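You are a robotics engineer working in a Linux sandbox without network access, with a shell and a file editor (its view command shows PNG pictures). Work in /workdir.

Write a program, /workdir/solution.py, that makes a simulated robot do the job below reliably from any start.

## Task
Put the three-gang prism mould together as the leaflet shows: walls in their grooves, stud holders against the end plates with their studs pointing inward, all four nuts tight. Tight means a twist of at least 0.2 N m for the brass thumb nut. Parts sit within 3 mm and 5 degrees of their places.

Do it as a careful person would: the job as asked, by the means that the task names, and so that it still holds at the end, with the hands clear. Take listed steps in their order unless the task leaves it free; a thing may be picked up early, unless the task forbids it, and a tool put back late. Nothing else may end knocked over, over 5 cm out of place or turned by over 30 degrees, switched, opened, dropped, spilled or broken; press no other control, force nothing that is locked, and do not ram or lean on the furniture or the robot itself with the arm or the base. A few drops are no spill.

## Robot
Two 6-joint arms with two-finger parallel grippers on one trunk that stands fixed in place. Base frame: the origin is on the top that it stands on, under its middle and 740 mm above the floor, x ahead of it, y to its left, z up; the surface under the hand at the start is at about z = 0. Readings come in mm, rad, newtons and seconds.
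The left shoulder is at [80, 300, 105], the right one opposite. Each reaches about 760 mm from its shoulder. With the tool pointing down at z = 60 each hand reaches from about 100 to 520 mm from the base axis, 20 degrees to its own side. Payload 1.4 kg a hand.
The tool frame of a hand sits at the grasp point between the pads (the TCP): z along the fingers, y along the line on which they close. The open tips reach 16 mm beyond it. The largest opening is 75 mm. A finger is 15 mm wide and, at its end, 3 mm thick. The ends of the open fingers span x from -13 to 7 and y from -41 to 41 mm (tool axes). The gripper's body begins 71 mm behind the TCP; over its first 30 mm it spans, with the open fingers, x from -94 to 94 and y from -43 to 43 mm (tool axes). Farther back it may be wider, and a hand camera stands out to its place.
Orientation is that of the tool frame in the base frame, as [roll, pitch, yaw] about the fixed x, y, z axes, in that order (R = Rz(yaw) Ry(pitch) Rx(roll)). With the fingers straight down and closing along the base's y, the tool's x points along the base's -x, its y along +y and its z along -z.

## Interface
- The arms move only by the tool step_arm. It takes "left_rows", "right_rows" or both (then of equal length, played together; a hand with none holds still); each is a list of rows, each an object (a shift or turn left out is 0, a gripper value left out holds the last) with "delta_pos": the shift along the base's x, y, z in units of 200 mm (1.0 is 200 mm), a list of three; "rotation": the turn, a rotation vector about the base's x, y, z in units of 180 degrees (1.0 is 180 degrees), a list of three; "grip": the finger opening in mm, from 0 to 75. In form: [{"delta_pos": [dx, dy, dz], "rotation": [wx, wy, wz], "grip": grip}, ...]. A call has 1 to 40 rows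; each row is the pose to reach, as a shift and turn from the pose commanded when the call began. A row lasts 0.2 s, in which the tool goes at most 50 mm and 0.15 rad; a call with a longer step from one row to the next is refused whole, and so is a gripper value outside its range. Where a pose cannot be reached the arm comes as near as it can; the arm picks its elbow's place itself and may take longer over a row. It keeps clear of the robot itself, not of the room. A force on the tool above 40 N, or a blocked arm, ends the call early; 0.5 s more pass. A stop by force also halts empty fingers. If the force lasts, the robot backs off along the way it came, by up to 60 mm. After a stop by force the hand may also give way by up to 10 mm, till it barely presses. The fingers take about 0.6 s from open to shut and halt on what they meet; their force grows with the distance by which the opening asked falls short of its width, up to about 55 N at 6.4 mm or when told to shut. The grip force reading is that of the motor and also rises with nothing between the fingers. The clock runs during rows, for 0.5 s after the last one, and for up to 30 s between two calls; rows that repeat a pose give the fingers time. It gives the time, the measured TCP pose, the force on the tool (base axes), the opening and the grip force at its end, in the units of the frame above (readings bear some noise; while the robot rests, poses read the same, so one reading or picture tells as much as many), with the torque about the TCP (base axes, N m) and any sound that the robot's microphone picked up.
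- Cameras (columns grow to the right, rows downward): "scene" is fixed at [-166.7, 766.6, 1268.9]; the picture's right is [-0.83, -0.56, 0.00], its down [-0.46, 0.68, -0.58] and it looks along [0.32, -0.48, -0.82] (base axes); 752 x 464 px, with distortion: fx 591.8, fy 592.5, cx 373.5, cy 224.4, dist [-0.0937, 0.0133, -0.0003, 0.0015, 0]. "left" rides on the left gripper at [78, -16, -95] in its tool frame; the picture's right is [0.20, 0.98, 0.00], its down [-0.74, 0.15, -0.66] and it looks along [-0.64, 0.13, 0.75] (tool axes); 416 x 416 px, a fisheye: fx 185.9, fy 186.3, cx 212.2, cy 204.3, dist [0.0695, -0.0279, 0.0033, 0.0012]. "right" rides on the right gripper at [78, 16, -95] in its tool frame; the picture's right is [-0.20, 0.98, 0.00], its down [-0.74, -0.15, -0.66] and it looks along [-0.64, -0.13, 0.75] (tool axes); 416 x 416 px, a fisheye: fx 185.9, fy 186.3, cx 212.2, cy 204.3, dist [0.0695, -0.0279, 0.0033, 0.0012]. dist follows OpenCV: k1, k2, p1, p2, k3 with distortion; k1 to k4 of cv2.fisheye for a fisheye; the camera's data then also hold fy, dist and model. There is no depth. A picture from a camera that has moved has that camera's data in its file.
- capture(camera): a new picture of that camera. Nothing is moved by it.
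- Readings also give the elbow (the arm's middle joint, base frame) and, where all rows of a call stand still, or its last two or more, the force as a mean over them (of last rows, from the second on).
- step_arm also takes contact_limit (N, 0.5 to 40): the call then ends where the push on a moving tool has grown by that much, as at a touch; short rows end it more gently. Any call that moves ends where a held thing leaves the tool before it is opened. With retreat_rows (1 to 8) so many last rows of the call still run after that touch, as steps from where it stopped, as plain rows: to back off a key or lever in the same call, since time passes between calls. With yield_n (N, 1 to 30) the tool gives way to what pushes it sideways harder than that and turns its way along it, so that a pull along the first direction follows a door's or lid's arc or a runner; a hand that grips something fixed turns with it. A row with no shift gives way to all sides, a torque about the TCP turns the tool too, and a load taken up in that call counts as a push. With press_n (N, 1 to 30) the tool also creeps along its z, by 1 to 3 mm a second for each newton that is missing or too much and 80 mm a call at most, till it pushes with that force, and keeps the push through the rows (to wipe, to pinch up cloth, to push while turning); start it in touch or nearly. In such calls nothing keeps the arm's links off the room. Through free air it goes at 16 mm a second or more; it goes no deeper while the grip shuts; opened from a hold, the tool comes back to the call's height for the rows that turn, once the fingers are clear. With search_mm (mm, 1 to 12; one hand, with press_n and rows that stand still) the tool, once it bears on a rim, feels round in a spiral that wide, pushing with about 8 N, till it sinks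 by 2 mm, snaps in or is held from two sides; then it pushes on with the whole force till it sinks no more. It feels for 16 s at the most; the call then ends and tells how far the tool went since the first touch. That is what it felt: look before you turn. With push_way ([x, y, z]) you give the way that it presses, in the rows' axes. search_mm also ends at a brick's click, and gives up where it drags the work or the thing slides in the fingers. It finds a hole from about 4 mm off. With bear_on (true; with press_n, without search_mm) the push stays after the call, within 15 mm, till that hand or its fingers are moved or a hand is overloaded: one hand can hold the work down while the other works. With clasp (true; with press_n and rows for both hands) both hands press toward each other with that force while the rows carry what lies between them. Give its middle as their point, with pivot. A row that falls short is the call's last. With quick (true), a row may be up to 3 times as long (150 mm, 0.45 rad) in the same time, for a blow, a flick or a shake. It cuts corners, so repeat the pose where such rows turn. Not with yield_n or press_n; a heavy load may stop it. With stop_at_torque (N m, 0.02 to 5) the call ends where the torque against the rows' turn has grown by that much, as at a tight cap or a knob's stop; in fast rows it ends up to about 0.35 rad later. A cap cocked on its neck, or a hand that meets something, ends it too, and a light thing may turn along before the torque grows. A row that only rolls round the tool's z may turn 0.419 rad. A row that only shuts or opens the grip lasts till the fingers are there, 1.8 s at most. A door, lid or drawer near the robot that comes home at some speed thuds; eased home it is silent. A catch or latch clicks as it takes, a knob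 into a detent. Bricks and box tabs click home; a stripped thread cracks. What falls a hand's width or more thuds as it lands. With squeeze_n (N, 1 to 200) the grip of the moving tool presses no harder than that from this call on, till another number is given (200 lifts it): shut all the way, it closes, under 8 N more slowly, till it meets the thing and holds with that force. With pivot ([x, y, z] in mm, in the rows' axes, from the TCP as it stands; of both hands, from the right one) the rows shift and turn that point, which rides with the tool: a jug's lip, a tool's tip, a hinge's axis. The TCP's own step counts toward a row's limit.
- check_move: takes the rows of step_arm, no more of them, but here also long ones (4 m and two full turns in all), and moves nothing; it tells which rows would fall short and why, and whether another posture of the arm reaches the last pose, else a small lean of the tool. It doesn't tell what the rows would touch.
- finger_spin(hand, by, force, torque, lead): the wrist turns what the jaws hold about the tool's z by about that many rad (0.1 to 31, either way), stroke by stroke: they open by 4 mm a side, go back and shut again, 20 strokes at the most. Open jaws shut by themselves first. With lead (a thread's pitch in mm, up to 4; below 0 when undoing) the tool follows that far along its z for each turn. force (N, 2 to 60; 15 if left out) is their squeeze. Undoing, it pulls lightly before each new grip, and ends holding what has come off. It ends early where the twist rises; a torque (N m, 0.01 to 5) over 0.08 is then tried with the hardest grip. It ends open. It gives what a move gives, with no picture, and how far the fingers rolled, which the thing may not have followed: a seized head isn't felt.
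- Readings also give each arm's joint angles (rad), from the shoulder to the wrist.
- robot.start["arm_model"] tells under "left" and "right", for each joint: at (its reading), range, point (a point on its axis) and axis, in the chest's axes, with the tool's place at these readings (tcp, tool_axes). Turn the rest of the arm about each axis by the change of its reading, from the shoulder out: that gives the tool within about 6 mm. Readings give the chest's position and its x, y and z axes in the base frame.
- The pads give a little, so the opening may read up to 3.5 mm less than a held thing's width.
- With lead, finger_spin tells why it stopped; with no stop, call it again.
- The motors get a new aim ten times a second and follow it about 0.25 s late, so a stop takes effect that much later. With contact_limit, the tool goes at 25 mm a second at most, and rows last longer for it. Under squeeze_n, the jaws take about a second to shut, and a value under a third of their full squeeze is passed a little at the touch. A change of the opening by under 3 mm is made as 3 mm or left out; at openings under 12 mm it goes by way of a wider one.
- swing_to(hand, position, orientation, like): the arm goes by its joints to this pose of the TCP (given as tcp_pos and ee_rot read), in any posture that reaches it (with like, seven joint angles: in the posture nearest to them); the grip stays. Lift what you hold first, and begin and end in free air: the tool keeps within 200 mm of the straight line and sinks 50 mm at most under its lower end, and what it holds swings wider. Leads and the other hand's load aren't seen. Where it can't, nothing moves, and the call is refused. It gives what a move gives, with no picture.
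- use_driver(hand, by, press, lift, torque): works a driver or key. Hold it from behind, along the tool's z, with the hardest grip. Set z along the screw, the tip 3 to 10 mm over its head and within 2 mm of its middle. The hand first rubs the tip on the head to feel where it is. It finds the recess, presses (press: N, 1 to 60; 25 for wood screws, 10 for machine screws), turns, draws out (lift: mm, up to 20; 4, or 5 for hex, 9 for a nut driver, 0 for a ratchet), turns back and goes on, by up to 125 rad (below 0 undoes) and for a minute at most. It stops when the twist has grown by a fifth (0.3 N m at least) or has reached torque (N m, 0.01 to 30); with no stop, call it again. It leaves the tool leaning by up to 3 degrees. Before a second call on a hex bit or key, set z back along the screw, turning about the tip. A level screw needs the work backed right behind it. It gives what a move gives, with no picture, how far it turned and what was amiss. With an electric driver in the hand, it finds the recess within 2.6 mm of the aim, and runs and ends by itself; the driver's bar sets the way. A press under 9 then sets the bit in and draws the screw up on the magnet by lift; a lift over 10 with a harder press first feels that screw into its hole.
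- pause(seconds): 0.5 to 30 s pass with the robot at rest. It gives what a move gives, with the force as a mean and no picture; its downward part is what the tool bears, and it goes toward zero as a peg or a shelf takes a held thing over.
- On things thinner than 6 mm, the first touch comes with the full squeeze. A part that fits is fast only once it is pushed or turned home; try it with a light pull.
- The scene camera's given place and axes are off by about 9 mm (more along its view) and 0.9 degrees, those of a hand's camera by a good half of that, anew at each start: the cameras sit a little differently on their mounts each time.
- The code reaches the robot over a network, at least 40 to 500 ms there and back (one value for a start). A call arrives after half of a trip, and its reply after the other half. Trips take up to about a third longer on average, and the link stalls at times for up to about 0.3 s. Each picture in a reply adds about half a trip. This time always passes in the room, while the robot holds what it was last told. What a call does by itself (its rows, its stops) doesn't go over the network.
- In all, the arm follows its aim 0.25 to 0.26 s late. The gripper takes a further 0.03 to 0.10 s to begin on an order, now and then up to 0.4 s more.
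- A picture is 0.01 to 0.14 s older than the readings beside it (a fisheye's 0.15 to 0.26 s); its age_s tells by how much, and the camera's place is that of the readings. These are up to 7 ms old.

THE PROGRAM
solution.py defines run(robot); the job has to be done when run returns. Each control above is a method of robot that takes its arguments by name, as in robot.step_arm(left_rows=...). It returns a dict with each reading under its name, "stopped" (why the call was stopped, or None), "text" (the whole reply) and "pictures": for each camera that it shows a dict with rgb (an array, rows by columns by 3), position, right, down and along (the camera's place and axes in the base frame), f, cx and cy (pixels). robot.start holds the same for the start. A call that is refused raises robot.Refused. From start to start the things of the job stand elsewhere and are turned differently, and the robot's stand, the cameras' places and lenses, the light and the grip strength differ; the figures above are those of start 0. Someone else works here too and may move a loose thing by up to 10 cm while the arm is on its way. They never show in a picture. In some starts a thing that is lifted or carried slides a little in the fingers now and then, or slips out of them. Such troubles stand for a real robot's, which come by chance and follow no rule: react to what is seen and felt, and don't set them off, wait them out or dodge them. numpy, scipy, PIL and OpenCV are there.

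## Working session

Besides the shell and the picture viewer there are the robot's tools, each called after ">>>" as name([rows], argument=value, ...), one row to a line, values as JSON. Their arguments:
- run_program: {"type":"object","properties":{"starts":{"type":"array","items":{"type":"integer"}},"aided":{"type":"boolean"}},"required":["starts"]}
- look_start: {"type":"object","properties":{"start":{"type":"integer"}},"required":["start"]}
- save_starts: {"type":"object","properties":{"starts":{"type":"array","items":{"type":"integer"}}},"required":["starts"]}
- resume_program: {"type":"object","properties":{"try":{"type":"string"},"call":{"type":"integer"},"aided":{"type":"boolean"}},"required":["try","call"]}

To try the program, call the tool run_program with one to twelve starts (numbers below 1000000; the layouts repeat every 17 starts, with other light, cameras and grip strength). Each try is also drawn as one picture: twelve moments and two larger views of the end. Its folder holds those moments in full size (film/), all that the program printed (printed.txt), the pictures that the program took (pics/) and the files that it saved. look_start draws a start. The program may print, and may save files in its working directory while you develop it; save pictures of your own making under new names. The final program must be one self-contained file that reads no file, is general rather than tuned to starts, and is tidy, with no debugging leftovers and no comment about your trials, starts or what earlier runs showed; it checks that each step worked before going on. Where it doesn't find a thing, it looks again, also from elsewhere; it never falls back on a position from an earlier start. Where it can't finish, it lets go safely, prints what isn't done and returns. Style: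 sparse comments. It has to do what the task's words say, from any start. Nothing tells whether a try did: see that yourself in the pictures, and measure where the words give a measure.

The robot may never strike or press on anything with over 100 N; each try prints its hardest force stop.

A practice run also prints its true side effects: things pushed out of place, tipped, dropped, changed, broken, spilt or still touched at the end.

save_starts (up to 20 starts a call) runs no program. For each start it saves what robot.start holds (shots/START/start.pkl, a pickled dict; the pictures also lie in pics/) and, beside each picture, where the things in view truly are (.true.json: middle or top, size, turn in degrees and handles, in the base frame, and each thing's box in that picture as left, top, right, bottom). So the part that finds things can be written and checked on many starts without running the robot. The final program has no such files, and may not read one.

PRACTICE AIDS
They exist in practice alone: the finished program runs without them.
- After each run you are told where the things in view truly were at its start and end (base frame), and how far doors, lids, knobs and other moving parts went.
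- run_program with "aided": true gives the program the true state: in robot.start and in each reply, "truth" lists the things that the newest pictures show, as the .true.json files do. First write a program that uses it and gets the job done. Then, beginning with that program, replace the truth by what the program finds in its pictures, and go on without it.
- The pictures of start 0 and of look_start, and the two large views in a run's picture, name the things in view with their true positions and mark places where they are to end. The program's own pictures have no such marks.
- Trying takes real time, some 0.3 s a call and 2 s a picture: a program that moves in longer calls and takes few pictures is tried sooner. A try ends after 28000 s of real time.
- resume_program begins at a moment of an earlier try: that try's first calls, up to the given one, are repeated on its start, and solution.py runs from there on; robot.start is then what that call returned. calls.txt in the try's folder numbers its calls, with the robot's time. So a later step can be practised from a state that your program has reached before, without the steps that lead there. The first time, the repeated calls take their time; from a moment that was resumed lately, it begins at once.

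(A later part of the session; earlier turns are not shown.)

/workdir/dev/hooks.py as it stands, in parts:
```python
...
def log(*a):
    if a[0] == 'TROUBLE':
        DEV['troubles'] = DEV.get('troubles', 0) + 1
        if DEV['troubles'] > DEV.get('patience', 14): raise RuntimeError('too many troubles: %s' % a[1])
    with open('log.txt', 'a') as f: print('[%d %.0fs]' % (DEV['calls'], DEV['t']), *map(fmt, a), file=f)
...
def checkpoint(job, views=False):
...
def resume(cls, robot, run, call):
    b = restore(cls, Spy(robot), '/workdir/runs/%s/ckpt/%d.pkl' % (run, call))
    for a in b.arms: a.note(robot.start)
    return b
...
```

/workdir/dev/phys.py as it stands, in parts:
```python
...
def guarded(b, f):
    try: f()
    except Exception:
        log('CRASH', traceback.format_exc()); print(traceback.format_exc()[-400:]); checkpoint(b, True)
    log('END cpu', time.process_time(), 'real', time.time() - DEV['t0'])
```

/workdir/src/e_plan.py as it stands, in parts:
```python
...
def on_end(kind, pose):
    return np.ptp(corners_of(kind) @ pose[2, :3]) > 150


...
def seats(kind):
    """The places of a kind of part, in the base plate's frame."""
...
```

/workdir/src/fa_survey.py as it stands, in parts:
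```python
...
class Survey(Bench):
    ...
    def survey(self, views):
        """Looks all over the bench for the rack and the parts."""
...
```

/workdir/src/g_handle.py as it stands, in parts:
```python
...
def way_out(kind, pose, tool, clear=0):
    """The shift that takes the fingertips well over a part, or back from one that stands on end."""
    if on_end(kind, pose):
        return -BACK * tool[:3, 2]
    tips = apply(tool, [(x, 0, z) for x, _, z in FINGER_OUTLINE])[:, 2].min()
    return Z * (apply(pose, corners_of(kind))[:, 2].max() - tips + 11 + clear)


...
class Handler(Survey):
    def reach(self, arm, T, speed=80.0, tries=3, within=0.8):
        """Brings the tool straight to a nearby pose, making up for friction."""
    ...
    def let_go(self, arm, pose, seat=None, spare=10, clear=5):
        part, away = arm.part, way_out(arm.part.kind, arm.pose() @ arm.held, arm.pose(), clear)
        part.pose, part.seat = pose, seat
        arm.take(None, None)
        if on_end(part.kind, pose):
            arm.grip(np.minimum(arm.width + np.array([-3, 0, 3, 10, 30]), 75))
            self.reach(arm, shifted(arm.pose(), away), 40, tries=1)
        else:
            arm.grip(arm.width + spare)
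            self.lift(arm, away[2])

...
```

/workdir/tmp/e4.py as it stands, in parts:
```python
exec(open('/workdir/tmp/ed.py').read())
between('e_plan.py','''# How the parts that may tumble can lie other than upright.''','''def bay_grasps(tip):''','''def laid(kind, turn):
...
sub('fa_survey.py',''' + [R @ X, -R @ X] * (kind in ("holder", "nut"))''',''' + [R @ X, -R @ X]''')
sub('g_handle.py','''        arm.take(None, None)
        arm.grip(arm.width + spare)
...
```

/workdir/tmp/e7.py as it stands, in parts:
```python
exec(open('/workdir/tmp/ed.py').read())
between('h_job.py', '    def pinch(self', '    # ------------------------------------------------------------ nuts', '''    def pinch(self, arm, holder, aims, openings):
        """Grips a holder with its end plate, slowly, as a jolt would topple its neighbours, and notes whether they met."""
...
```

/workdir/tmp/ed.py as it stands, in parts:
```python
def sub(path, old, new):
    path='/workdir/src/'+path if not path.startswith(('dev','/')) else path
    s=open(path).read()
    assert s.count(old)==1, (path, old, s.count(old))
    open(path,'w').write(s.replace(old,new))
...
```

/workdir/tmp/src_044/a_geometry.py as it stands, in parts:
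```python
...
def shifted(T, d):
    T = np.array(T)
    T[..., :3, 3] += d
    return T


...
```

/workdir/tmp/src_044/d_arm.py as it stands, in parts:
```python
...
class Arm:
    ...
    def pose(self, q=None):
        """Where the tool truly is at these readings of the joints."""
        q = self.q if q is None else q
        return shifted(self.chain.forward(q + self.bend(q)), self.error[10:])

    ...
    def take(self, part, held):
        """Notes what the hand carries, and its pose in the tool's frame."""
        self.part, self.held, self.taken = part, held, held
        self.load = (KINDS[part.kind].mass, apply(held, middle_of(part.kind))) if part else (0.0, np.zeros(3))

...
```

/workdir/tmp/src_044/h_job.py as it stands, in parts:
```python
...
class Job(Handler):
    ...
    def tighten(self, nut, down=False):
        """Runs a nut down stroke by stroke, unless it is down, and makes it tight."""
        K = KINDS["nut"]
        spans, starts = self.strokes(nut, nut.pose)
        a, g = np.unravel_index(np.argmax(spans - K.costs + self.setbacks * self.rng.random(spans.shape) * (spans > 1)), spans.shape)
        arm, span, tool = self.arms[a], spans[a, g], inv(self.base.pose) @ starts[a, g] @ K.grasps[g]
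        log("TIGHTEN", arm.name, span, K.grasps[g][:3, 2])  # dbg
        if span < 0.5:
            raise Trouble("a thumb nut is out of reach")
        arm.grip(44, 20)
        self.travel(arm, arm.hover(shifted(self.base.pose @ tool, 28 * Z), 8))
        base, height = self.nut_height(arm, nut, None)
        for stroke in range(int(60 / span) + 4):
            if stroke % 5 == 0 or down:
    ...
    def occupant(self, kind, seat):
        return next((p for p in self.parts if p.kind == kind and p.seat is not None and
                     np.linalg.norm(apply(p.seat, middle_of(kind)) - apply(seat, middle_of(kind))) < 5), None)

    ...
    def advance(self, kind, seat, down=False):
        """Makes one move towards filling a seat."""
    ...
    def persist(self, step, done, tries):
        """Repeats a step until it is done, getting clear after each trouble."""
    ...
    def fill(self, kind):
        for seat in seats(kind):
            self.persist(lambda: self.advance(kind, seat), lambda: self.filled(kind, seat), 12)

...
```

>>> resume_program(try="043_start103", call=610)

```text
start 103: the program ran to its end; ended at 2430 s after 729 calls; force stops 0; side effects: none; picture: runs/046_start103/film.png
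truly, at the start (base frame, mm): studded base plate middle [401.0, 137.0, 34.0], turned -139.0 degrees; grooved end plate middle [713.0, 519.0, 20.0], turned 61.0 degrees; grooved end plate middle [693.0, 444.0, 20.0], turned 49.0 degrees; mould wall middle [492.0, 458.0, 20.0], turned -155.0 degrees; mould wall middle [546.0, 399.0, 20.0], turned -136.0 degrees; mould wall middle [567.0, 313.0, 20.0], turned -132.0 degrees; mould wall middle [715.0, 258.0, 20.0], turned 168.0 degrees; brass stud holder middle [137.0, 232.0, 20.0], turned 159.0 degrees; brass stud holder middle [149.0, 12.0, 28.0], turned -139.0 degrees; brass stud holder middle [104.0, -28.0, 28.0], turned -139.0 degrees; brass stud holder middle [253.0, 6.0, 28.0], turned 41.0 degrees; brass stud holder middle [207.0, -33.0, 28.0], turned 41.0 degrees; brass stud holder middle [162.0, -72.0, 28.0], turned 41.0 degrees; blue clamp bar middle [189.0, -180.0, 5.0], turned 141.0 degrees; blue clamp bar middle [-41.0, -87.0, 5.0], turned 45.0 degrees; brass thumb nut middle [345.0, 411.0, 8.0], turned 59.0 degrees
truly, at the end (base frame, mm): studded base plate middle [401.0, 137.0, 34.0], turned -139.0 degrees; grooved end plate middle [472.0, 199.0, 30.0], turned 41.0 degrees; grooved end plate middle [329.0, 75.0, 30.0], turned -140.0 degrees; mould wall middle [450.0, 81.0, 30.0], turned -139.0 degrees; mould wall middle [417.0, 118.0, 30.0], turned -139.0 degrees; mould wall middle [384.0, 156.0, 30.0], turned -139.0 degrees; mould wall middle [352.0, 194.0, 30.0], turned -139.0 degrees; brass stud holder middle [310.0, 126.0, 30.0], turned 40.0 degrees; brass stud holder middle [491.0, 149.0, 30.0], turned -139.0 degrees; brass stud holder middle [343.0, 87.0, 30.0], turned 40.0 degrees; brass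 stud holder middle [458.0, 187.0, 30.0], turned -139.0 degrees; brass stud holder middle [425.0, 225.0, 30.0], turned -139.0 degrees; brass stud holder middle [376.0, 50.0, 30.0], turned 41.0 degrees; blue clamp bar middle [473.0, 199.0, 55.0], turned -138.0 degrees; blue clamp bar middle [329.0, 76.0, 55.0], turned 41.0 degrees; brass thumb nut middle [505.0, 161.0, 68.0], turned 12.0 degrees
```

```bash
cd /workdir; grep -E "PLAN|TROUBLE|RESULT|PINCH|SET UP|LOST|MOVED|TOWED|PULL|SNUG|INSPECT|set down|cpu|leant" runs/046_start103/log.txt | cut -c1-190; cat > tmp/e1.py <<'E'
exec(open('/workdir/tmp/ed.py').read())
sub('g_handle.py', '''        part, away = arm.part, way_out(arm.part.kind, arm.pose() @ arm.held, arm.pose(), clear)
        part.pose, part.seat = pose, seat
        arm.take(None, None)
        if on_end(part.kind, pose):
''', '''        part, held, away = arm.part, arm.held, way_out(arm.part.kind, arm.pose() @ arm.held, arm.pose(), clear)
        part.pose, part.seat = pose, seat
        arm.take(None, None)
        if on_end(part.kind, pose):
            log("on end", gap(pose, arm.pose() @ held) / (1, 1, 1, DEG, DEG, DEG))  # dbg
            self.reach(arm, shifted(pose, Z * (arm.pose() @ held - pose)[2, 3]) @ inv(held), tries=2)
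''')
E
python3 tmp/e1.py; bash dev/res.sh 043_start74 356 "b.fill('wall')"
```

```text
[610 0s] PLAN holder 12.37 left [143.46 229.84   0.  ] [-0.67  0.   -0.74] [290. 360.   0.] False [  inf 12.37]
[611 1099s] TROUBLE there is no free way for the left hand
[614 1108s] PLAN holder 15.77 left [143.46 229.84   0.  ] [-0.67  0.   -0.74] [290. 360.   0.] False [  inf 15.77]
[624 1121s] TROUBLE there is no free way for the left hand
[632 1140s] set down [ 1.55  2.13 -0.73 -0.67 -0.38  0.28]
[634 1142s] PLAN holder 6.97 left [321.55 482.13   0.  ] [ 0.  0. -1.] [312.91 126.56  10.  ] True [6.97]
[662 1190s] RESULT holder 0 0 [ 0.63 -0.25  0.93] [ 0.8  -0.06  0.8 ]
[672 1209s] PINCH 21.70 [-0.3  0.8  0.5]
[678 1216s] PLAN bar 8.71 left [ 186.89 -182.01    0.  ] [ 0.41  0.   -0.91] [471.24 196.01  50.  ] True [ 8.71   inf 12.21]
[703 1261s] RESULT bar 0 0 [1.07 0.38 0.82] [ 0.34  0.18 -0.42]
[706 1264s] INSPECT bar [-0.45 -0.34  1.21] [ 0.07 -0.03 -0.24] 0.83 93.98
[706 1264s] PLAN TOW bar 7.73 122.18 right [-45.29 -85.29   0.  ] [-61.85   0.    20.08] [ 0.31  0.   -0.95] 19 [  30.1  -121.52] -179.15 134.93
[706 1264s] PLAN TOW bar 7.87 120.73 right [-45.29 -85.29   0.  ] [-76.63   0.    19.48] [ 0.1   0.   -0.99] 19 [  40.99 -121.06] 169.29 134.93
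[706 1264s] PLAN TOW bar 8.16 120.92 right [-45.29 -85.29   0.  ] [-77.25   0.    19.87] [ 0.21  0.   -0.98] 19 [  37.11 -112.25] 162.32 134.93
[706 1264s] PLAN TOW bar 8.90 122.31 right [-45.29 -85.29   0.  ] [-61.25   0.    19.87] [ 0.21  0.   -0.98] 29 [  11.7  -127.79] 178.23 134.93
[708 1281s] TROUBLE there is no free way for the right hand
[708 1281s] PLAN TOW bar 8.00 127.21 right [-45.29 -85.29   0.  ] [-61.85   0.    20.08] [ 0.31  0.   -0.95] 19 [  -5.37 -110.01] 161.69 134.93
[708 1281s] PLAN TOW bar 8.10 123.41 right [-45.29 -85.29   0.  ] [-76.63   0.    19.48] [ 0.1   0.   -0.99] 19 [ -41.85 -145.1 ] -172.81 134.93
[708 1281s] PLAN TOW bar 8.89 119.76 right [-45.29 -85.29   0.  ] [-77.25   0.    19.87] [ 0.21  0.   -0.98] 19 [  39.9  -137.52] -178.89 134.93
[708 1281s] PLAN TOW bar 9.10 124.41 right [-45.29 -85.29   0.  ] [-60.63   0.    19.48] [ 0.1   0.   -0.99] 29 [ -52.08 -133.81] 164.30 134.93
[725 1321s] TOWED [-0.51 -0.33  0.16 -0.07  0.13 -0.26] [-0.6  3.   0.3] 29.60
[727 1324s] PLAN bar 9.17 right [  39.9  -137.52    0.  ] [-0.21  0.   -0.98] [326.75  72.63  50.  ] True [9.17]
[758 1377s] RESULT bar 0 0 [ 0.45 -0.66  3.32] [ 1.55 -0.41 -0.05]
[762 1388s] RESULT bar 0 1 [ 0.4  -0.56  3.76] [ 0.72 -0.75  0.  ]
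[765 1390s] INSPECT bar [0.44 0.7  2.11] [-0.26 -0.04  0.22] 0.96 101.84
[770 1402s] PLAN nut 2.79 left [300.68 266.94   0.  ] [ 0.21  0.   -0.98] [438.77 234.03  60.  ] True [2.79 2.8  2.82 2.8 ]
[790 1436s] RESULT nut 0 [-0.53 -0.84  7.52] [ 0.42 -6.26 -0.14]
[800 1452s] RESULT nut 1 [1.14 0.26 8.6 ] [-0.44  0.01  0.23]
[802 1456s] PULL 7.73 [-3.4  0.5 -2.5] 9
[812 1476s] RESULT nut 2 [-1.03 -0.49  8.01] [ 0.17 -6.07  0.15]
[826 1497s] RESULT nut 3 [-2.04 -1.54  8.64] [ 0.73 -9.11 -0.06]
[827 1499s] TROUBLE a thumb nut does not catch its thread
[838 1520s] set down [ 2.17 -0.47  3.19 -0.32 -0.24  0.31]
[840 1523s] PLAN nut 4.11 left [322.17 329.53   0.  ] [ 0.21  0.   -0.98] [438.77 234.03  60.  ] True [4.32 4.11 4.2  4.47]
[860 1557s] RESULT nut 0 [-1.35 -0.91  7.01] [ 0.07 -0.59 -0.68]
[862 1561s] PULL 0.36 [-3.4 -1.4 -5.9] 9
[942 1723s] SNUG 0.40 [0.   0.21 0.28 0.29 0.44 0.4  0.41 0.46] -0.35 [ 0.1 -2.  -0.6] 24.10 58.10
[944 1726s] PLAN nut 5.20 left [345.21 409.75   0.  ] [ 0.41  0.   -0.91] [503.71 157.99  60.  ] True [5.24 5.28 5.2 ]
[967 1760s] RESULT nut 0 [-0.57 -0.27  6.19] [-0.21 -0.14 -1.1 ]
[969 1763s] PULL 0.17 [-6.4  1.  -3.8] 6
[972 1767s] TROUBLE a thumb nut is out of reach
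[1090 1984s] SNUG 0.48 [0.   0.21 0.27 0.3  0.35 0.35 0.39 0.37 0.42 0.47] -0.43 [ 4.3 -0.8 -1.2] 24.10 54.50
[1092 1986s] PLAN nut 1.96 left [271.6 224.6   0. ] [ 0.  0. -1.] [294.28 110.65  60.  ] True [1.96 1.96]
[1114 2023s] RESULT nut 0 [-1.48 -1.15  6.93] [-0.43  0.56  0.03]
[1116 2027s] PULL 0.53 [-1.6  2.9 -8.3] 10
[1181 2164s] SNUG 0.42 [0.   0.21 0.21 0.3  0.38 0.33 0.37 0.47] -0.35 [-3.1  0.2 -0.2] 23.90 58.10
[1183 2167s] PLAN nut 2.93 left [234.2  306.64   0.  ] [ 0.21  0.   -0.98] [359.22  34.6   60.  ] True [2.93]
[1206 2199s] RESULT nut 0 [-1.   -0.39  6.36] [-0.41  0.14 -0.33]
[1208 2203s] PULL 0.36 [-3.4  1.9 -4.1] 9
[1291 2369s] SNUG 0.40 [0.   0.23 0.26 0.33 0.39 0.43 0.4  0.48] -0.33 [-0.7 -0.7  0.2] 24.10 57.70
[1305 2386s] SNUG 0.18 [0.   0.44 0.44 0.49] -0.12 [-1.7 -1.8 -0.2] 24.90 58.40
[1317 2401s] SNUG 0.10 [0.   0.48] -0.04 [-1.3 -2.8  0.2] 24.90 57.60
[1332 2418s] SNUG 0.18 [0.   0.39 0.43 0.47] -0.12 [-2.3  0.5  0.5] 24.70 57.90
[1339 2430s] END cpu 96.54 real 3974.28
```

>>> resume_program(try="043_start74", call=356)

```text
start 74: the program ran to its end; ended at 904 s after 60 calls; force stops 0; side effects: none; picture: runs/047_start74/film.png
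truly, at the start (base frame, mm): studded base plate middle [386.0, -104.0, 34.0], turned -93.0 degrees; grooved end plate middle [445.0, 369.0, 20.0], turned -120.0 degrees; grooved end plate middle [240.0, 296.0, 20.0], turned 73.0 degrees; mould wall middle [224.0, 118.0, 20.0], turned 107.0 degrees; mould wall middle [314.0, 138.0, 20.0], turned -85.0 degrees; mould wall middle [354.0, 158.0, 20.0], turned -94.0 degrees; mould wall middle [527.0, 148.0, 20.0], turned 29.0 degrees; brass stud holder middle [325.0, -323.0, 28.0], turned -104.0 degrees; brass stud holder middle [310.0, -382.0, 28.0], turned -104.0 degrees; brass stud holder middle [295.0, -440.0, 28.0], turned -104.0 degrees; brass stud holder middle [398.0, -327.0, 28.0], turned 76.0 degrees; brass stud holder middle [383.0, -385.0, 28.0], turned 76.0 degrees; brass stud holder middle [368.0, -443.0, 28.0], turned 76.0 degrees; blue clamp bar middle [320.0, -557.0, 5.0], turned 105.0 degrees; blue clamp bar middle [337.0, -644.0, 5.0], turned 93.0 degrees; brass thumb nut middle [198.0, 0.0, 8.0], turned 5.0 degrees
truly, at the end (base frame, mm): studded base plate middle [386.0, -104.0, 34.0], turned -93.0 degrees; grooved end plate middle [391.0, -8.0, 30.0], turned 87.0 degrees; grooved end plate middle [381.0, -199.0, 30.0], turned -93.0 degrees; mould wall middle [311.0, -100.0, 30.0], turned -93.0 degrees; mould wall middle [461.0, -109.0, 30.0], turned -93.0 degrees; mould wall middle [411.0, -106.0, 30.0], turned 87.0 degrees; mould wall middle [361.0, -103.0, 30.0], turned -93.0 degrees; brass stud holder middle [325.0, -323.0, 28.0], turned -104.0 degrees; brass stud holder middle [310.0, -382.0, 28.0], turned -104.0 degrees; brass stud holder middle [295.0, -440.0, 28.0], turned -104.0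 degrees; brass stud holder middle [398.0, -327.0, 28.0], turned 76.0 degrees; brass stud holder middle [383.0, -385.0, 28.0], turned 76.0 degrees; brass stud holder middle [368.0, -443.0, 28.0], turned 76.0 degrees; blue clamp bar middle [320.0, -557.0, 5.0], turned 105.0 degrees; blue clamp bar middle [337.0, -644.0, 5.0], turned 93.0 degrees; brass thumb nut middle [198.0, 0.0, 8.0], turned 5.0 degrees
```

```bash
cd /workdir; grep -E -A3 "set down" runs/047_start74/log.txt | cut -c1-170; grep -E "TIGHTEN" runs/046_start103/log.txt runs/043_start71/log.txt| cut -c1-150; awk -F'[][ ]' '$2>=610 && $2<=634' runs/046_start103/log.txt | grep -v "TEXT stops" | cut -c1-150 | head -50; awk -F'[][ ]' '$2>=770 && $2<=827' runs/046_start103/log.txt | grep -E "OFFSET|held|PULL|RESULT" | cut -c1-150
```

```text
[378 829s] set down [-0.86 -2.18 -4.66  0.21 -1.64 -0.2 ]
[378 829s] on end [ 2.72  0.33  0.16  0.35 -2.49 -0.15]
[380 832s]   reach [-1.03 -1.6  -0.29 -0.31  0.36 -0.18]
[382 837s]   reach [ 1.17 -1.06  0.7  -0.1  -0.14 -0.45]
runs/046_start103/log.txt:[865 1564s] TIGHTEN left 2.27 [ 0.21  0.   -0.98]
runs/046_start103/log.txt:[972 1767s] TIGHTEN left 0.00 [ 0.  0. -1.]
runs/046_start103/log.txt:[975 1773s] TIGHTEN left 1.40 [ 0.41  0.   -0.91]
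runs/046_start103/log.txt:[1119 2031s] TIGHTEN left 3.14 [ 0.  0. -1.]
runs/046_start103/log.txt:[1211 2207s] TIGHTEN left 2.09 [ 0.21  0.   -0.98]
runs/046_start103/log.txt:[1293 2372s] TIGHTEN left 2.27 [ 0.21  0.   -0.98]
runs/046_start103/log.txt:[1307 2389s] TIGHTEN left 3.14 [ 0.  0. -1.]
runs/043_start71/log.txt:[930 1684s] TIGHTEN left 2.09 [ 0.21  0.   -0.98]
runs/043_start71/log.txt:[1033 1889s] TIGHTEN left 0.00 [ 0.  0. -1.]
runs/043_start71/log.txt:[1036 1896s] TIGHTEN left 1.40 [ 0.41  0.   -0.91]
runs/043_start71/log.txt:[1183 2169s] TIGHTEN right 2.62 [ 0.1   0.   -0.99]
runs/043_start71/log.txt:[1280 2366s] TIGHTEN right 1.92 [ 0.31  0.   -0.95]
runs/043_start71/log.txt:[1369 2554s] TIGHTEN left 2.09 [ 0.21  0.   -0.98]
runs/043_start71/log.txt:[1386 2579s] TIGHTEN right 2.62 [ 0.1   0.   -0.99]
[610 0s] PLAN holder 12.37 left [143.46 229.84   0.  ] [-0.67  0.   -0.74] [290. 360.   0.] False [  inf 12.37]
[611 1099s] route left 2 -11.20 45
[611 1099s] TROUBLE there is no free way for the left hand
[611 1099s] CHECKPOINT 611
[612 1102s]   reach [-0.04 -0.32 -0.93 -0.05 -0.06 -0.05]
[612 1102s] route left 2 12.00 0
[614 1108s] mould [ 0.1   1.05 -0.64] [0.08 0.17 0.25] 0.87 623.82
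[614 1108s] AUDIT [84.  0.] 0.00 20 [-0.83  0.27  0.02] 0.80 62.99
[614 1108s] AUDIT [-84.  -0.] 0.00 20 [ 0.68 -0.13  0.  ] 0.90 67.25
[614 1108s] AUDIT [84. 50.] 0.00 12 [0.29 0.72 0.03] 0.51 20.64
[614 1108s] AUDIT [ 84. -50.] 0.00 20 [-0.14  0.15  0.02] 0.75 74.97
[614 1108s] AUDIT [-84. -50.] 0.00 20 [-0.52  0.71 -0.07] 0.86 77.32
[614 1108s] PLAN holder 15.77 left [143.46 229.84   0.  ] [-0.67  0.   -0.74] [290. 360.   0.] False [  inf 15.77]
[615 1111s] route left 2 1.50 0
[617 1114s] review holder True 1.00 [0.87, 0.78] 57.91 [ 0.53 -0.77 -1.46]
[617 1114s] sight holder [ 0.24  0.38 -1.1 ] [0.08 0.93 0.11] 0.93 55.76
[618 1115s]   reach [ 1.04  0.31  0.39  0.01 -0.28  0.16]
[619 1115s] sight holder [0.14 0.53 0.21] [-0.07 -0.05 -0.05] 0.95 61.96
[620 1117s]   reach [ 1.05  0.62  0.75  0.18 -0.64 -0.15]
[621 1117s] sight holder [0.7  0.24 0.11] [-0.04 -0.13  0.14] 0.92 64.48
[621 1117s] before closing [1.67 0.89 0.86]
[622 1119s] closed 7.40 57.80
[623 1121s]   reach [ 0.57  0.5  -0.21 -0.04  0.09 -0.13]
[624 1121s] held [-0.08  0.5   0.4  -0.1  -0.19 -0.05] 1.00 25.30 at [-19.31  -0.    38.84]
[624 1121s] route left 2 -14.30 45
[624 1121s] TROUBLE there is no free way for the left hand
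[624 1121s] CHECKPOINT 624
[625 1125s]   reach [ 0.09  0.49 -0.69  0.12 -0.08  0.05]
[626 1129s]   reach [ 1.07  0.26  2.75 -0.27 -0.24 -0.08]
[626 1129s] route left 2 1.50 0
[628 1133s] held [ 0.1   0.22 -0.07 -0.09 -0.09 -0.06] 1.00 27.31 at [-19.51   0.59  39.18]
[628 1133s] review nut False 1.00 [0.83] 48.73 [-0.05  0.84  0.23]
[630 1136s]   reach [ 0.96 -0.3   0.32  0.42 -0.26 -0.17]
[632 1140s] set down [ 1.55  2.13 -0.73 -0.67 -0.38  0.28]
[634 1142s]   reach [ 0.55  0.89  2.37  0.41 -0.25 -0.01]
[634 1142s] PLAN holder 6.97 left [321.55 482.13   0.  ] [ 0.  0. -1.] [312.91 126.56  10.  ] True [6.97]
[780 1419s] held [-0.28  0.05  0.06 -0.05  0.16  0.01] 0.94 35.52 at [ 2.84  0.   20.67]
[783 1424s] held [-0.48  0.02  0.23 -0.03 -0.06  0.01] 0.87 35.51 at [ 2.62  0.07 20.72]
[783 1424s] OFFSET [-3.13  0.27  1.52] [-0.   -0.45  0.23] [-3.6  1.9 -1.7]
[785 1426s] held [-0.02  0.02  0.07 -0.   -0.05  0.  ] 0.87 35.51 at [ 2.34  0.03 20.9 ]
[785 1426s] OFFSET [-1.86 -0.05 15.74] [ 0.11  0.2  -0.29] [ 3.  -0.5  0.5]
[787 1429s] held [ 0.05  0.01  0.06 -0.01 -0.1   0.  ] 0.84 35.51 at [ 2.31  0.05 20.97]
[787 1429s] OFFSET [ 0.77 -0.63 14.21] [ 0.14 -0.48  0.31] [ 0.6 -0.4  1.2]
[790 1436s] held wide [ 2.16 -0.   -0.09 -0.09 -6.8   0.  ] 0.93 0.77 0.57
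[790 1436s] held [ 2.16 -0.   -0.09 -0.09 -6.8   0.  ] 0.93 37.19 at [ 2.02  0.06 20.94]
[790 1436s] OFFSET [-0.53 -0.84  7.52] [ 0.42 -6.26 -0.14] [ 0.9 -0.7 -0.5]
[790 1436s] RESULT nut 0 [-0.53 -0.84  7.52] [ 0.42 -6.26 -0.14]
[793 1440s] held [-0.13  0.21  0.26  0.01 -0.1  -0.  ] 0.87 36.18 at [ 2.02  0.06 20.94]
[793 1440s] OFFSET [-3.76 -0.4   0.43] [ 0.15 -0.32  0.11] [-4.7  0.2 -1.3]
[795 1442s] held [-0.03 -0.04 -0.03  0.01  0.08 -0.  ] 0.90 36.19 at [ 1.85  0.26 21.2 ]
[795 1442s] OFFSET [-1.08  0.13 18.83] [-0.22 -0.12 -0.18] [-0.8 -0.2  0.4]
[797 1445s] held [ 0.24 -0.19 -0.25 -0.05 -0.19  0.  ] 0.90 36.18 at [ 1.85  0.22 21.17]
[797 1445s] OFFSET [ 0.37  0.47 10.77] [ 0.36 -0.14  0.3 ] [-1.9  0.5 -0.1]
[800 1452s] held [ 0.24 -0.17 -0.29 -0.06 -0.2   0.01] 0.91 36.18 at [ 2.02  0.09 20.96]
[800 1452s] OFFSET [1.14 0.26 8.6 ] [-0.44  0.01  0.23] [0.5 0.3 1.1]
[800 1452s] RESULT nut 1 [1.14 0.26 8.6 ] [-0.44  0.01  0.23]
[802 1456s] PULL 7.73 [-3.4  0.5 -2.5] 9
[805 1465s] held [-0.01  0.03 -0.07  0.07  0.07 -0.01] 0.90 36.18 at [ 2.02  0.11 20.92]
[805 1465s] OFFSET [-1.15 -1.45  1.44] [-0.36 -0.24  0.12] [-3.2  0.6 -1.4]
[807 1467s] held [ 0.06 -0.1   0.    0.01 -0.03 -0.  ] 0.90 36.18 at [ 1.86  0.27 21.13]
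[807 1467s] OFFSET [ 0.12 -0.4  18.  ] [-0.17 -0.24 -0.12] [ 0.5 -1.   0.8]
[809 1470s] held [ 0.33 -0.22 -0.27 -0.01 -0.31  0.  ] 0.83 35.17 at [ 1.91  0.17 21.13]
[809 1470s] OFFSET [-0.38  0.39 11.81] [ 0.29 -0.44  0.25] [-0.1 -0.5  1.7]
[812 1476s] held wide [ 1.88  0.04  0.08  0.07 -6.75  0.  ] 0.98 0.83 0.63
[812 1476s] held [ 1.88  0.04  0.08  0.07 -6.75  0.  ] 0.98 37.41 at [ 1.25  0.29 21.28]
[812 1476s] OFFSET [-1.03 -0.49  8.01] [ 0.17 -6.07  0.15] [-0.8  0.  -1. ]
[812 1476s] RESULT nut 2 [-1.03 -0.49  8.01] [ 0.17 -6.07  0.15]
[815 1480s] held [-0.2   0.03  0.32  0.02 -0.2   0.  ] 0.92 37.40 at [ 1.25  0.29 21.28]
[815 1480s] OFFSET [-1.53 -0.12  1.19] [-0.39 -0.06  0.16] [-2.5  0.  -1.3]
[817 1483s] held [ 0.03  0.05  0.01  0.05 -0.14  0.  ] 0.99 37.32 at [ 0.98  0.3  21.61]
[817 1483s] OFFSET [ 0.38  0.09 19.08] [-0.06 -0.34  0.12] [-0.1 -0.6  1.1]
[819 1485s] held [-0.    0.09  0.03  0.04 -0.01  0.  ] 0.97 39.13 at [ 0.96  0.34 21.62]
[819 1485s] OFFSET [ 0.18  1.27 11.12] [ 0.24  0.15 -0.29] [ 0.  -0.6  0.2]
[821 1487s] held [ 0.06  0.04 -0.    0.01 -0.17  0.  ] 0.98 37.33 at [ 0.97  0.38 21.64]
[821 1487s] OFFSET [-0.98 -1.17 11.86] [ 0.11 -0.52  0.02] [ 0.3 -0.1  0.8]
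[823 1490s] held [ 0.04  0.04  0.08  0.03 -0.3   0.  ] 0.92 36.65 at [ 0.97  0.34 21.61]
[823 1490s] OFFSET [ 1.01  0.2  11.82] [-0.15 -0.1   0.06] [-0.4 -0.5  0.9]
[826 1497s] held wide [  4.33  -0.32  -0.73  -0.04 -10.45  -0.02] 0.93 0.81 0.45
[826 1497s] held [  4.33  -0.32  -0.73  -0.04 -10.45  -0.02] 0.93 34.43 at [ 1.38 -0.   20.7 ]
[826 1497s] OFFSET [-2.04 -1.54  8.64] [ 0.73 -9.11 -0.06] [-0.1 -0.4  0. ]
[826 1497s] RESULT nut 3 [-2.04 -1.54  8.64] [ 0.73 -9.11 -0.06]
```

```bash
cd /workdir; cat > tmp/e1.py <<'E'
exec(open('/workdir/tmp/ed.py').read())
sub('h_job.py', '''        a, g = np.unravel_index(np.argmax(spans - K.costs + self.setbacks * self.rng.random(spans.shape) * (spans > 1)), spans.shape)
''', '''        worth = np.where(spans < 0.5, -np.inf, spans - K.costs / 2 + self.setbacks * self.rng.random(spans.shape))
        a, g = np.unravel_index(np.argmax(worth), spans.shape)
''')
E
python3 tmp/e1.py; sed -i 's|spans - K.costs / 2 + self.setbacks|spans - K.costs + self.setbacks|' src/h_job.py; grep -n "worth = " src/h_job.py
cat > solution.py <<'E'
exec(open('/workdir/dev/phys.py').read())
def test(b):
    b.parts = [p for p in b.parts if p.kind not in KINDS or p.seat is not None]
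    b.survey([])
    for p in b.parts:
        if p.kind in ('nut', 'wall'): log('PART', p.kind, p.pose[:3, 3], p.pose[2, :3])
    checkpoint(b)
    b.fill('wall')
    odd = [p for p in b.parts if p.kind == 'nut' and abs(p.pose[2, 2]) < 0.7]
    log('ODD', len(odd))
    for p in b.parts:
        if p.kind == 'nut' and p not in odd: p.kind = 'leaflet'
    seat = seats('nut')[1]
    if odd: b.persist(lambda: b.advance('nut', seat), lambda: b.occupant('nut', seat), 5)
def run(robot):
    b = resume(Job, robot, '044_start74', 480)
    guarded(b, lambda: test(b))
E
```

```text
208:        worth = np.where(spans < 0.5, -np.inf, spans - K.costs + self.setbacks * self.rng.random(spans.shape))
```

>>> resume_program(try="044_start74", call=480)

```text
start 74: the program ran to its end; ended at 1713 s after 190 calls; force stops 2, the hardest at 53 N; side effects: none; picture: runs/048_start74/film.png
truly, at the start (base frame, mm): studded base plate middle [386.0, -104.0, 34.0], turned -93.0 degrees; grooved end plate middle [445.0, 369.0, 20.0], turned -120.0 degrees; grooved end plate middle [240.0, 296.0, 20.0], turned 73.0 degrees; mould wall middle [224.0, 118.0, 20.0], turned 107.0 degrees; mould wall middle [314.0, 138.0, 20.0], turned -85.0 degrees; mould wall middle [354.0, 158.0, 20.0], turned -94.0 degrees; mould wall middle [527.0, 148.0, 20.0], turned 29.0 degrees; brass stud holder middle [325.0, -323.0, 28.0], turned -104.0 degrees; brass stud holder middle [310.0, -382.0, 28.0], turned -104.0 degrees; brass stud holder middle [295.0, -440.0, 28.0], turned -104.0 degrees; brass stud holder middle [398.0, -327.0, 28.0], turned 76.0 degrees; brass stud holder middle [383.0, -385.0, 28.0], turned 76.0 degrees; brass stud holder middle [368.0, -443.0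, 28.0], turned 76.0 degrees; blue clamp bar middle [320.0, -557.0, 5.0], turned 105.0 degrees; blue clamp bar middle [337.0, -644.0, 5.0], turned 93.0 degrees; brass thumb nut middle [198.0, 0.0, 8.0], turned 5.0 degrees
truly, at the end (base frame, mm): studded base plate middle [386.0, -104.0, 34.0], turned -93.0 degrees; grooved end plate middle [391.0, -8.0, 30.0], turned 87.0 degrees; grooved end plate middle [382.0, -199.0, 30.0], turned -93.0 degrees; mould wall middle [77.0, 33.0, 5.0], turned -66.0 degrees; mould wall middle [461.0, -109.0, 30.0], turned -93.0 degrees; mould wall middle [411.0, -106.0, 30.0], turned 87.0 degrees; mould wall middle [361.0, -103.0, 30.0], turned -93.0 degrees; brass stud holder middle [325.0, -323.0, 28.0], turned -104.0 degrees; brass stud holder middle [310.0, -382.0, 28.0], turned -104.0 degrees; brass stud holder middle [295.0, -440.0, 28.0], turned -104.0 degrees; brass stud holder middle [398.0, -327.0, 28.0], turned 76.0 degrees; brass stud holder middle [383.0, -385.0, 28.0], turned 76.0 degrees; brass stud holder middle [368.0, -443.0, 28.0], turned 76.0 degrees; blue clamp bar middle [320.0, -557.0, 5.0], turned 105.0 degrees; blue clamp bar middle [337.0, -644.0, 5.0], turned 93.0 degrees; brass thumb nut middle [198.0, 0.0, 8.0], turned 5.0 degrees
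src/h_job.py", line 356, in <lambda>
    self.persist(lambda: self.advance(kind, seat), lambda: self.filled(kind, seat), 12)
                         ~~~~~~~~~~~~^^^^^^^^^^^^
  File "/workdir/src/h_job.py", line 277, in advance
    raise Stuck("there is no %s in sight that can be brought to its place" % KINDS[kind].name)
<run_path>.Stuck: there is no wall in sight that can be brought to its place
```

```bash
cd /workdir; grep -vE "route|explore|TEXT stops|bench|weighed|found (hol|bar)" runs/048_start74/log.txt | cut -c1-170 | head -100
```

```text
[519 1244s] found nut [ 169. -143.    0.]
[519 1244s] found nut [192.   5.   0.]
[519 1244s] found nut [191. -60.   0.]
[519 1244s] found nut [ 202. -270.    0.]
[519 1244s] found wall [177. 505.  11.]
[519 1244s] PART wall [ 455.19 -103.56   10.  ] [0. 0. 1.]
[519 1244s] PART wall [ 405.24 -101.3    10.  ] [0. 0. 1.]
[519 1244s] PART wall [355.29 -99.04  10.  ] [0. 0. 1.]
[519 1244s] PART nut [ 169.17 -143.48    0.  ] [0. 0. 1.]
[519 1244s] PART nut [191.72   5.3    0.  ] [0. 0. 1.]
[519 1244s] PART nut [190.7  -59.97   0.  ] [ 0. -0.  1.]
[519 1244s] PART nut [ 201.99 -269.57    0.  ] [0. 0. 1.]
[519 1244s] PART wall [177.02 505.2   10.94] [0.07 0.95 0.31]
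[519 1244s] CHECKPOINT 519
[519 1244s] PLAN wall 18.78 left [177.02 505.2   10.94] [ 0.31 -0.95 -0.  ] [310.   342.68  91.5 ] False [  inf   inf 18.78]
[523 1282s] review wall True 0.49 [0.08] 82.40 [-0.1  -8.8   1.23]
[523 1282s] LOST wall [177.02 505.2   10.94]
[525 1286s] found wall [147. 492.  16.]
[525 1286s] CHECKPOINT 525
[525 1286s] PLAN wall 18.90 left [146.72 492.06  15.84] [ 0.21 -0.98 -0.  ] [460.   282.68  91.5 ] False [ inf  inf 18.9]
[528 1297s] review wall True 0.54 [0.3] 46.60 [0.15 3.62 1.36]
[528 1297s] LOST wall [146.72 492.06  15.84]
[530 1300s] found wall [174. 516.   3.]
[530 1300s] CHECKPOINT 530
[530 1300s] PLAN wall 4.39 left [174.2  515.65   3.36] [ 0.31  0.   -0.95] [305.34 -96.79  10.  ] True [4.39]
[533 1307s] review wall True 0.39 [0.5] 60.59 [0.4  2.73 0.57]
[533 1307s] sight wall [0.14 0.13 0.26] [0.01 0.01 0.01] 0.56 58.12
[533 1307s] sight wall [  7.09  27.42 -52.62] [-0.09 -0.64 -0.29] 0.91 66.42
[534 1310s]   reach [ 1.5   0.93  1.72  0.19 -0.52 -0.22]
[535 1310s] sight wall [-1.03  0.66  1.38] [-0.02 -0.02  0.26] 0.75 57.88
[536 1313s] STOPPED stopped in row 5 (left hand): the force on the tool passed its limit at 53 N (the readings are from after the stop); the commanded pose is now the mea
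[537 1314s] TROUBLE stopped in row 5 (left hand): the force on the tool passed its limit at 53 N (the readings are from after the stop); the commanded pose is now the mea
[537 1314s] CHECKPOINT 537
[538 1317s]   reach [ 0.74 -0.11  0.43 -0.03  0.04 -0.16]
[538 1317s] PLAN wall 8.08 left [174.6  518.38   3.42] [ 0.31  0.   -0.95] [305.34 -96.79  10.  ] True [8.08 8.85]
[543 1324s] review wall True 0.39 [0.38] 51.80 [ 5.58 -0.12  0.54]
[543 1324s] LOST wall [174.6  518.38   3.42]
[545 1328s] found wall [151. 485.   0.]
[545 1328s] CHECKPOINT 545
[545 1328s] PLAN wall 8.12 left [150.54 485.27   0.  ] [ 0.31  0.   -0.95] [305.34 -96.79  10.  ] True [8.12 9.18]
[548 1334s] review wall True 0.64 [0.42] 77.56 [-2.    0.11  1.55]
[548 1334s] LOST wall [150.54 485.27   0.  ]
[550 1338s] found wall [115. 501.   0.]
[550 1338s] CHECKPOINT 550
[550 1338s] PLAN wall 8.75 left [114.61 500.74   0.  ] [-0.1   0.   -0.99] [230.  60.   0.] False [10.24  8.75]
[553 1345s] review wall True 0.98 [0.57] 83.58 [-2.42  6.15  6.22]
[553 1345s] sight wall [-0.1   0.04  6.02] [ 0.05  0.12 -0.03] 0.72 83.51
[554 1347s]   reach [ 0.41  0.3   0.22  0.1  -0.28  0.07]
[555 1347s] sight wall [0.34 3.76 4.4 ] [-0.05  0.07  0.08] 0.70 82.68
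[556 1350s]   reach [ 1.13  0.79  0.62  0.15 -0.23 -0.16]
[557 1350s] sight wall [ 1.36 -1.36  0.67] [-0.08  0.08 -0.03] 0.77 72.83
[557 1350s] before closing [ 2.5  -0.56  1.29]
[558 1352s] closed 0.00 41.00
[559 1354s] LOST wall [112.29 506.87   0.  ]
[559 1354s] TROUBLE the fingers missed the wall
[559 1354s] CHECKPOINT 559
[560 1356s]   reach [-0.3  -0.34  0.27  0.14 -0.01 -0.14]
[568 1388s] found wall [173. 500.  47.]
[568 1388s] PLAN wall 12.98 left [169.49 482.17  11.58] [ 0.31  0.   -0.95] [305.34 -96.79  10.  ] True [12.98 13.12]
[571 1407s] review wall True 0.86 [0.28] 89.97 [-2.77  8.89  6.57]
[571 1407s] LOST wall [169.49 482.17  11.58]
[573 1410s] found wall [122. 514.  35.]
[573 1410s] CHECKPOINT 573
[621 1544s] found nut [194.   3.   0.]
[621 1544s] found nut [ 201. -272.    0.]
[621 1544s] found nut [193. -61.   0.]
[621 1544s] found nut [ 171. -146.    0.]
[621 1544s] found wall [88. 46.  5.]
[670 1712s] found nut [193. -61.   0.]
[670 1712s] found nut [ 200. -270.    0.]
[670 1712s] found nut [193.   3.   0.]
[670 1712s] found nut [ 173. -145.    0.]
[670 1712s] found wall [52. 27.  5.]
[670 1712s] CRASH Traceback (most recent call last):
  File "<string>", line 5, in guarded
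  File "solution.py", line 17, in <lambda>
    guarded(b, lambda: test(b))
                       ~~~~^^^
  File "solution.py", line 8, in test
    b.fill('wall')
    ~~~~~~^^^^^^^^
  File "/workdir/src/h_job.py", line 356, in fill
    self.persist(lambda: self.advance(kind, seat), lambda: self.filled(kind, seat), 12)
    ~~~~~~~~~~~~^^^^^^^^^^^^^^^^^^^^^^^^^^^^^^^^^^^^^^^^^^^^^^^^^^^^^^^^^^^^^^^^^^^^^^^
  File "/workdir/src/h_job.py", line 341, in persist
    step()
    ~~~~^^
  File "/workdir/src/h_job.py", line 356, in <lambda>
    self.persist(lambda: self.advance(kind, seat), lambda: self.filled(kind, seat), 12)
                         ~~~~~~~~~~~~^^^^^^^^^^^^
  File "/workdir/src/h_job.py", line 277, in advance
    raise Stuck("there is no %s in sight that can be brought to its place" % KINDS[kind].name)
<run_path>.Stuck: there is no wall in sight that can be brought to its place

[670 1712s] CHECKPOINT 670
[670 1712s] END cpu 194.02 real 837.56
```

```bash
cd /workdir; grep -E "bench" runs/048_start74/log.txt | tail -n +14 | head -8; python3 - <<'E'
import cv2, numpy as np, glob
fs=[sorted(glob.glob(f'/workdir/runs/048_start74/dbg/{n}*.jpg'))[-1] for n in ('0523','0528','0533','0553','0557','0571')]
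ims=[cv2.resize(cv2.imread(f),(600,600)) for f in fs]
cv2.imwrite('/workdir/tmp/a.png', np.vstack([np.hstack(ims[:3]),np.hstack(ims[3:])]))
E
```

```text
[509 1214s] bench -12.00 672 576 276
[511 1219s] bench -12.00 672 564 288
[513 1229s] bench -12.00 672 564 288
[515 1235s] bench -12.00 672 564 288
[519 1244s] bench -12.00 672 564 288
[573 1410s] bench 12.00 936 924 684
[575 1418s] bench -12.00 672 936 684
[577 1424s] bench -11.00 660 504 672
```

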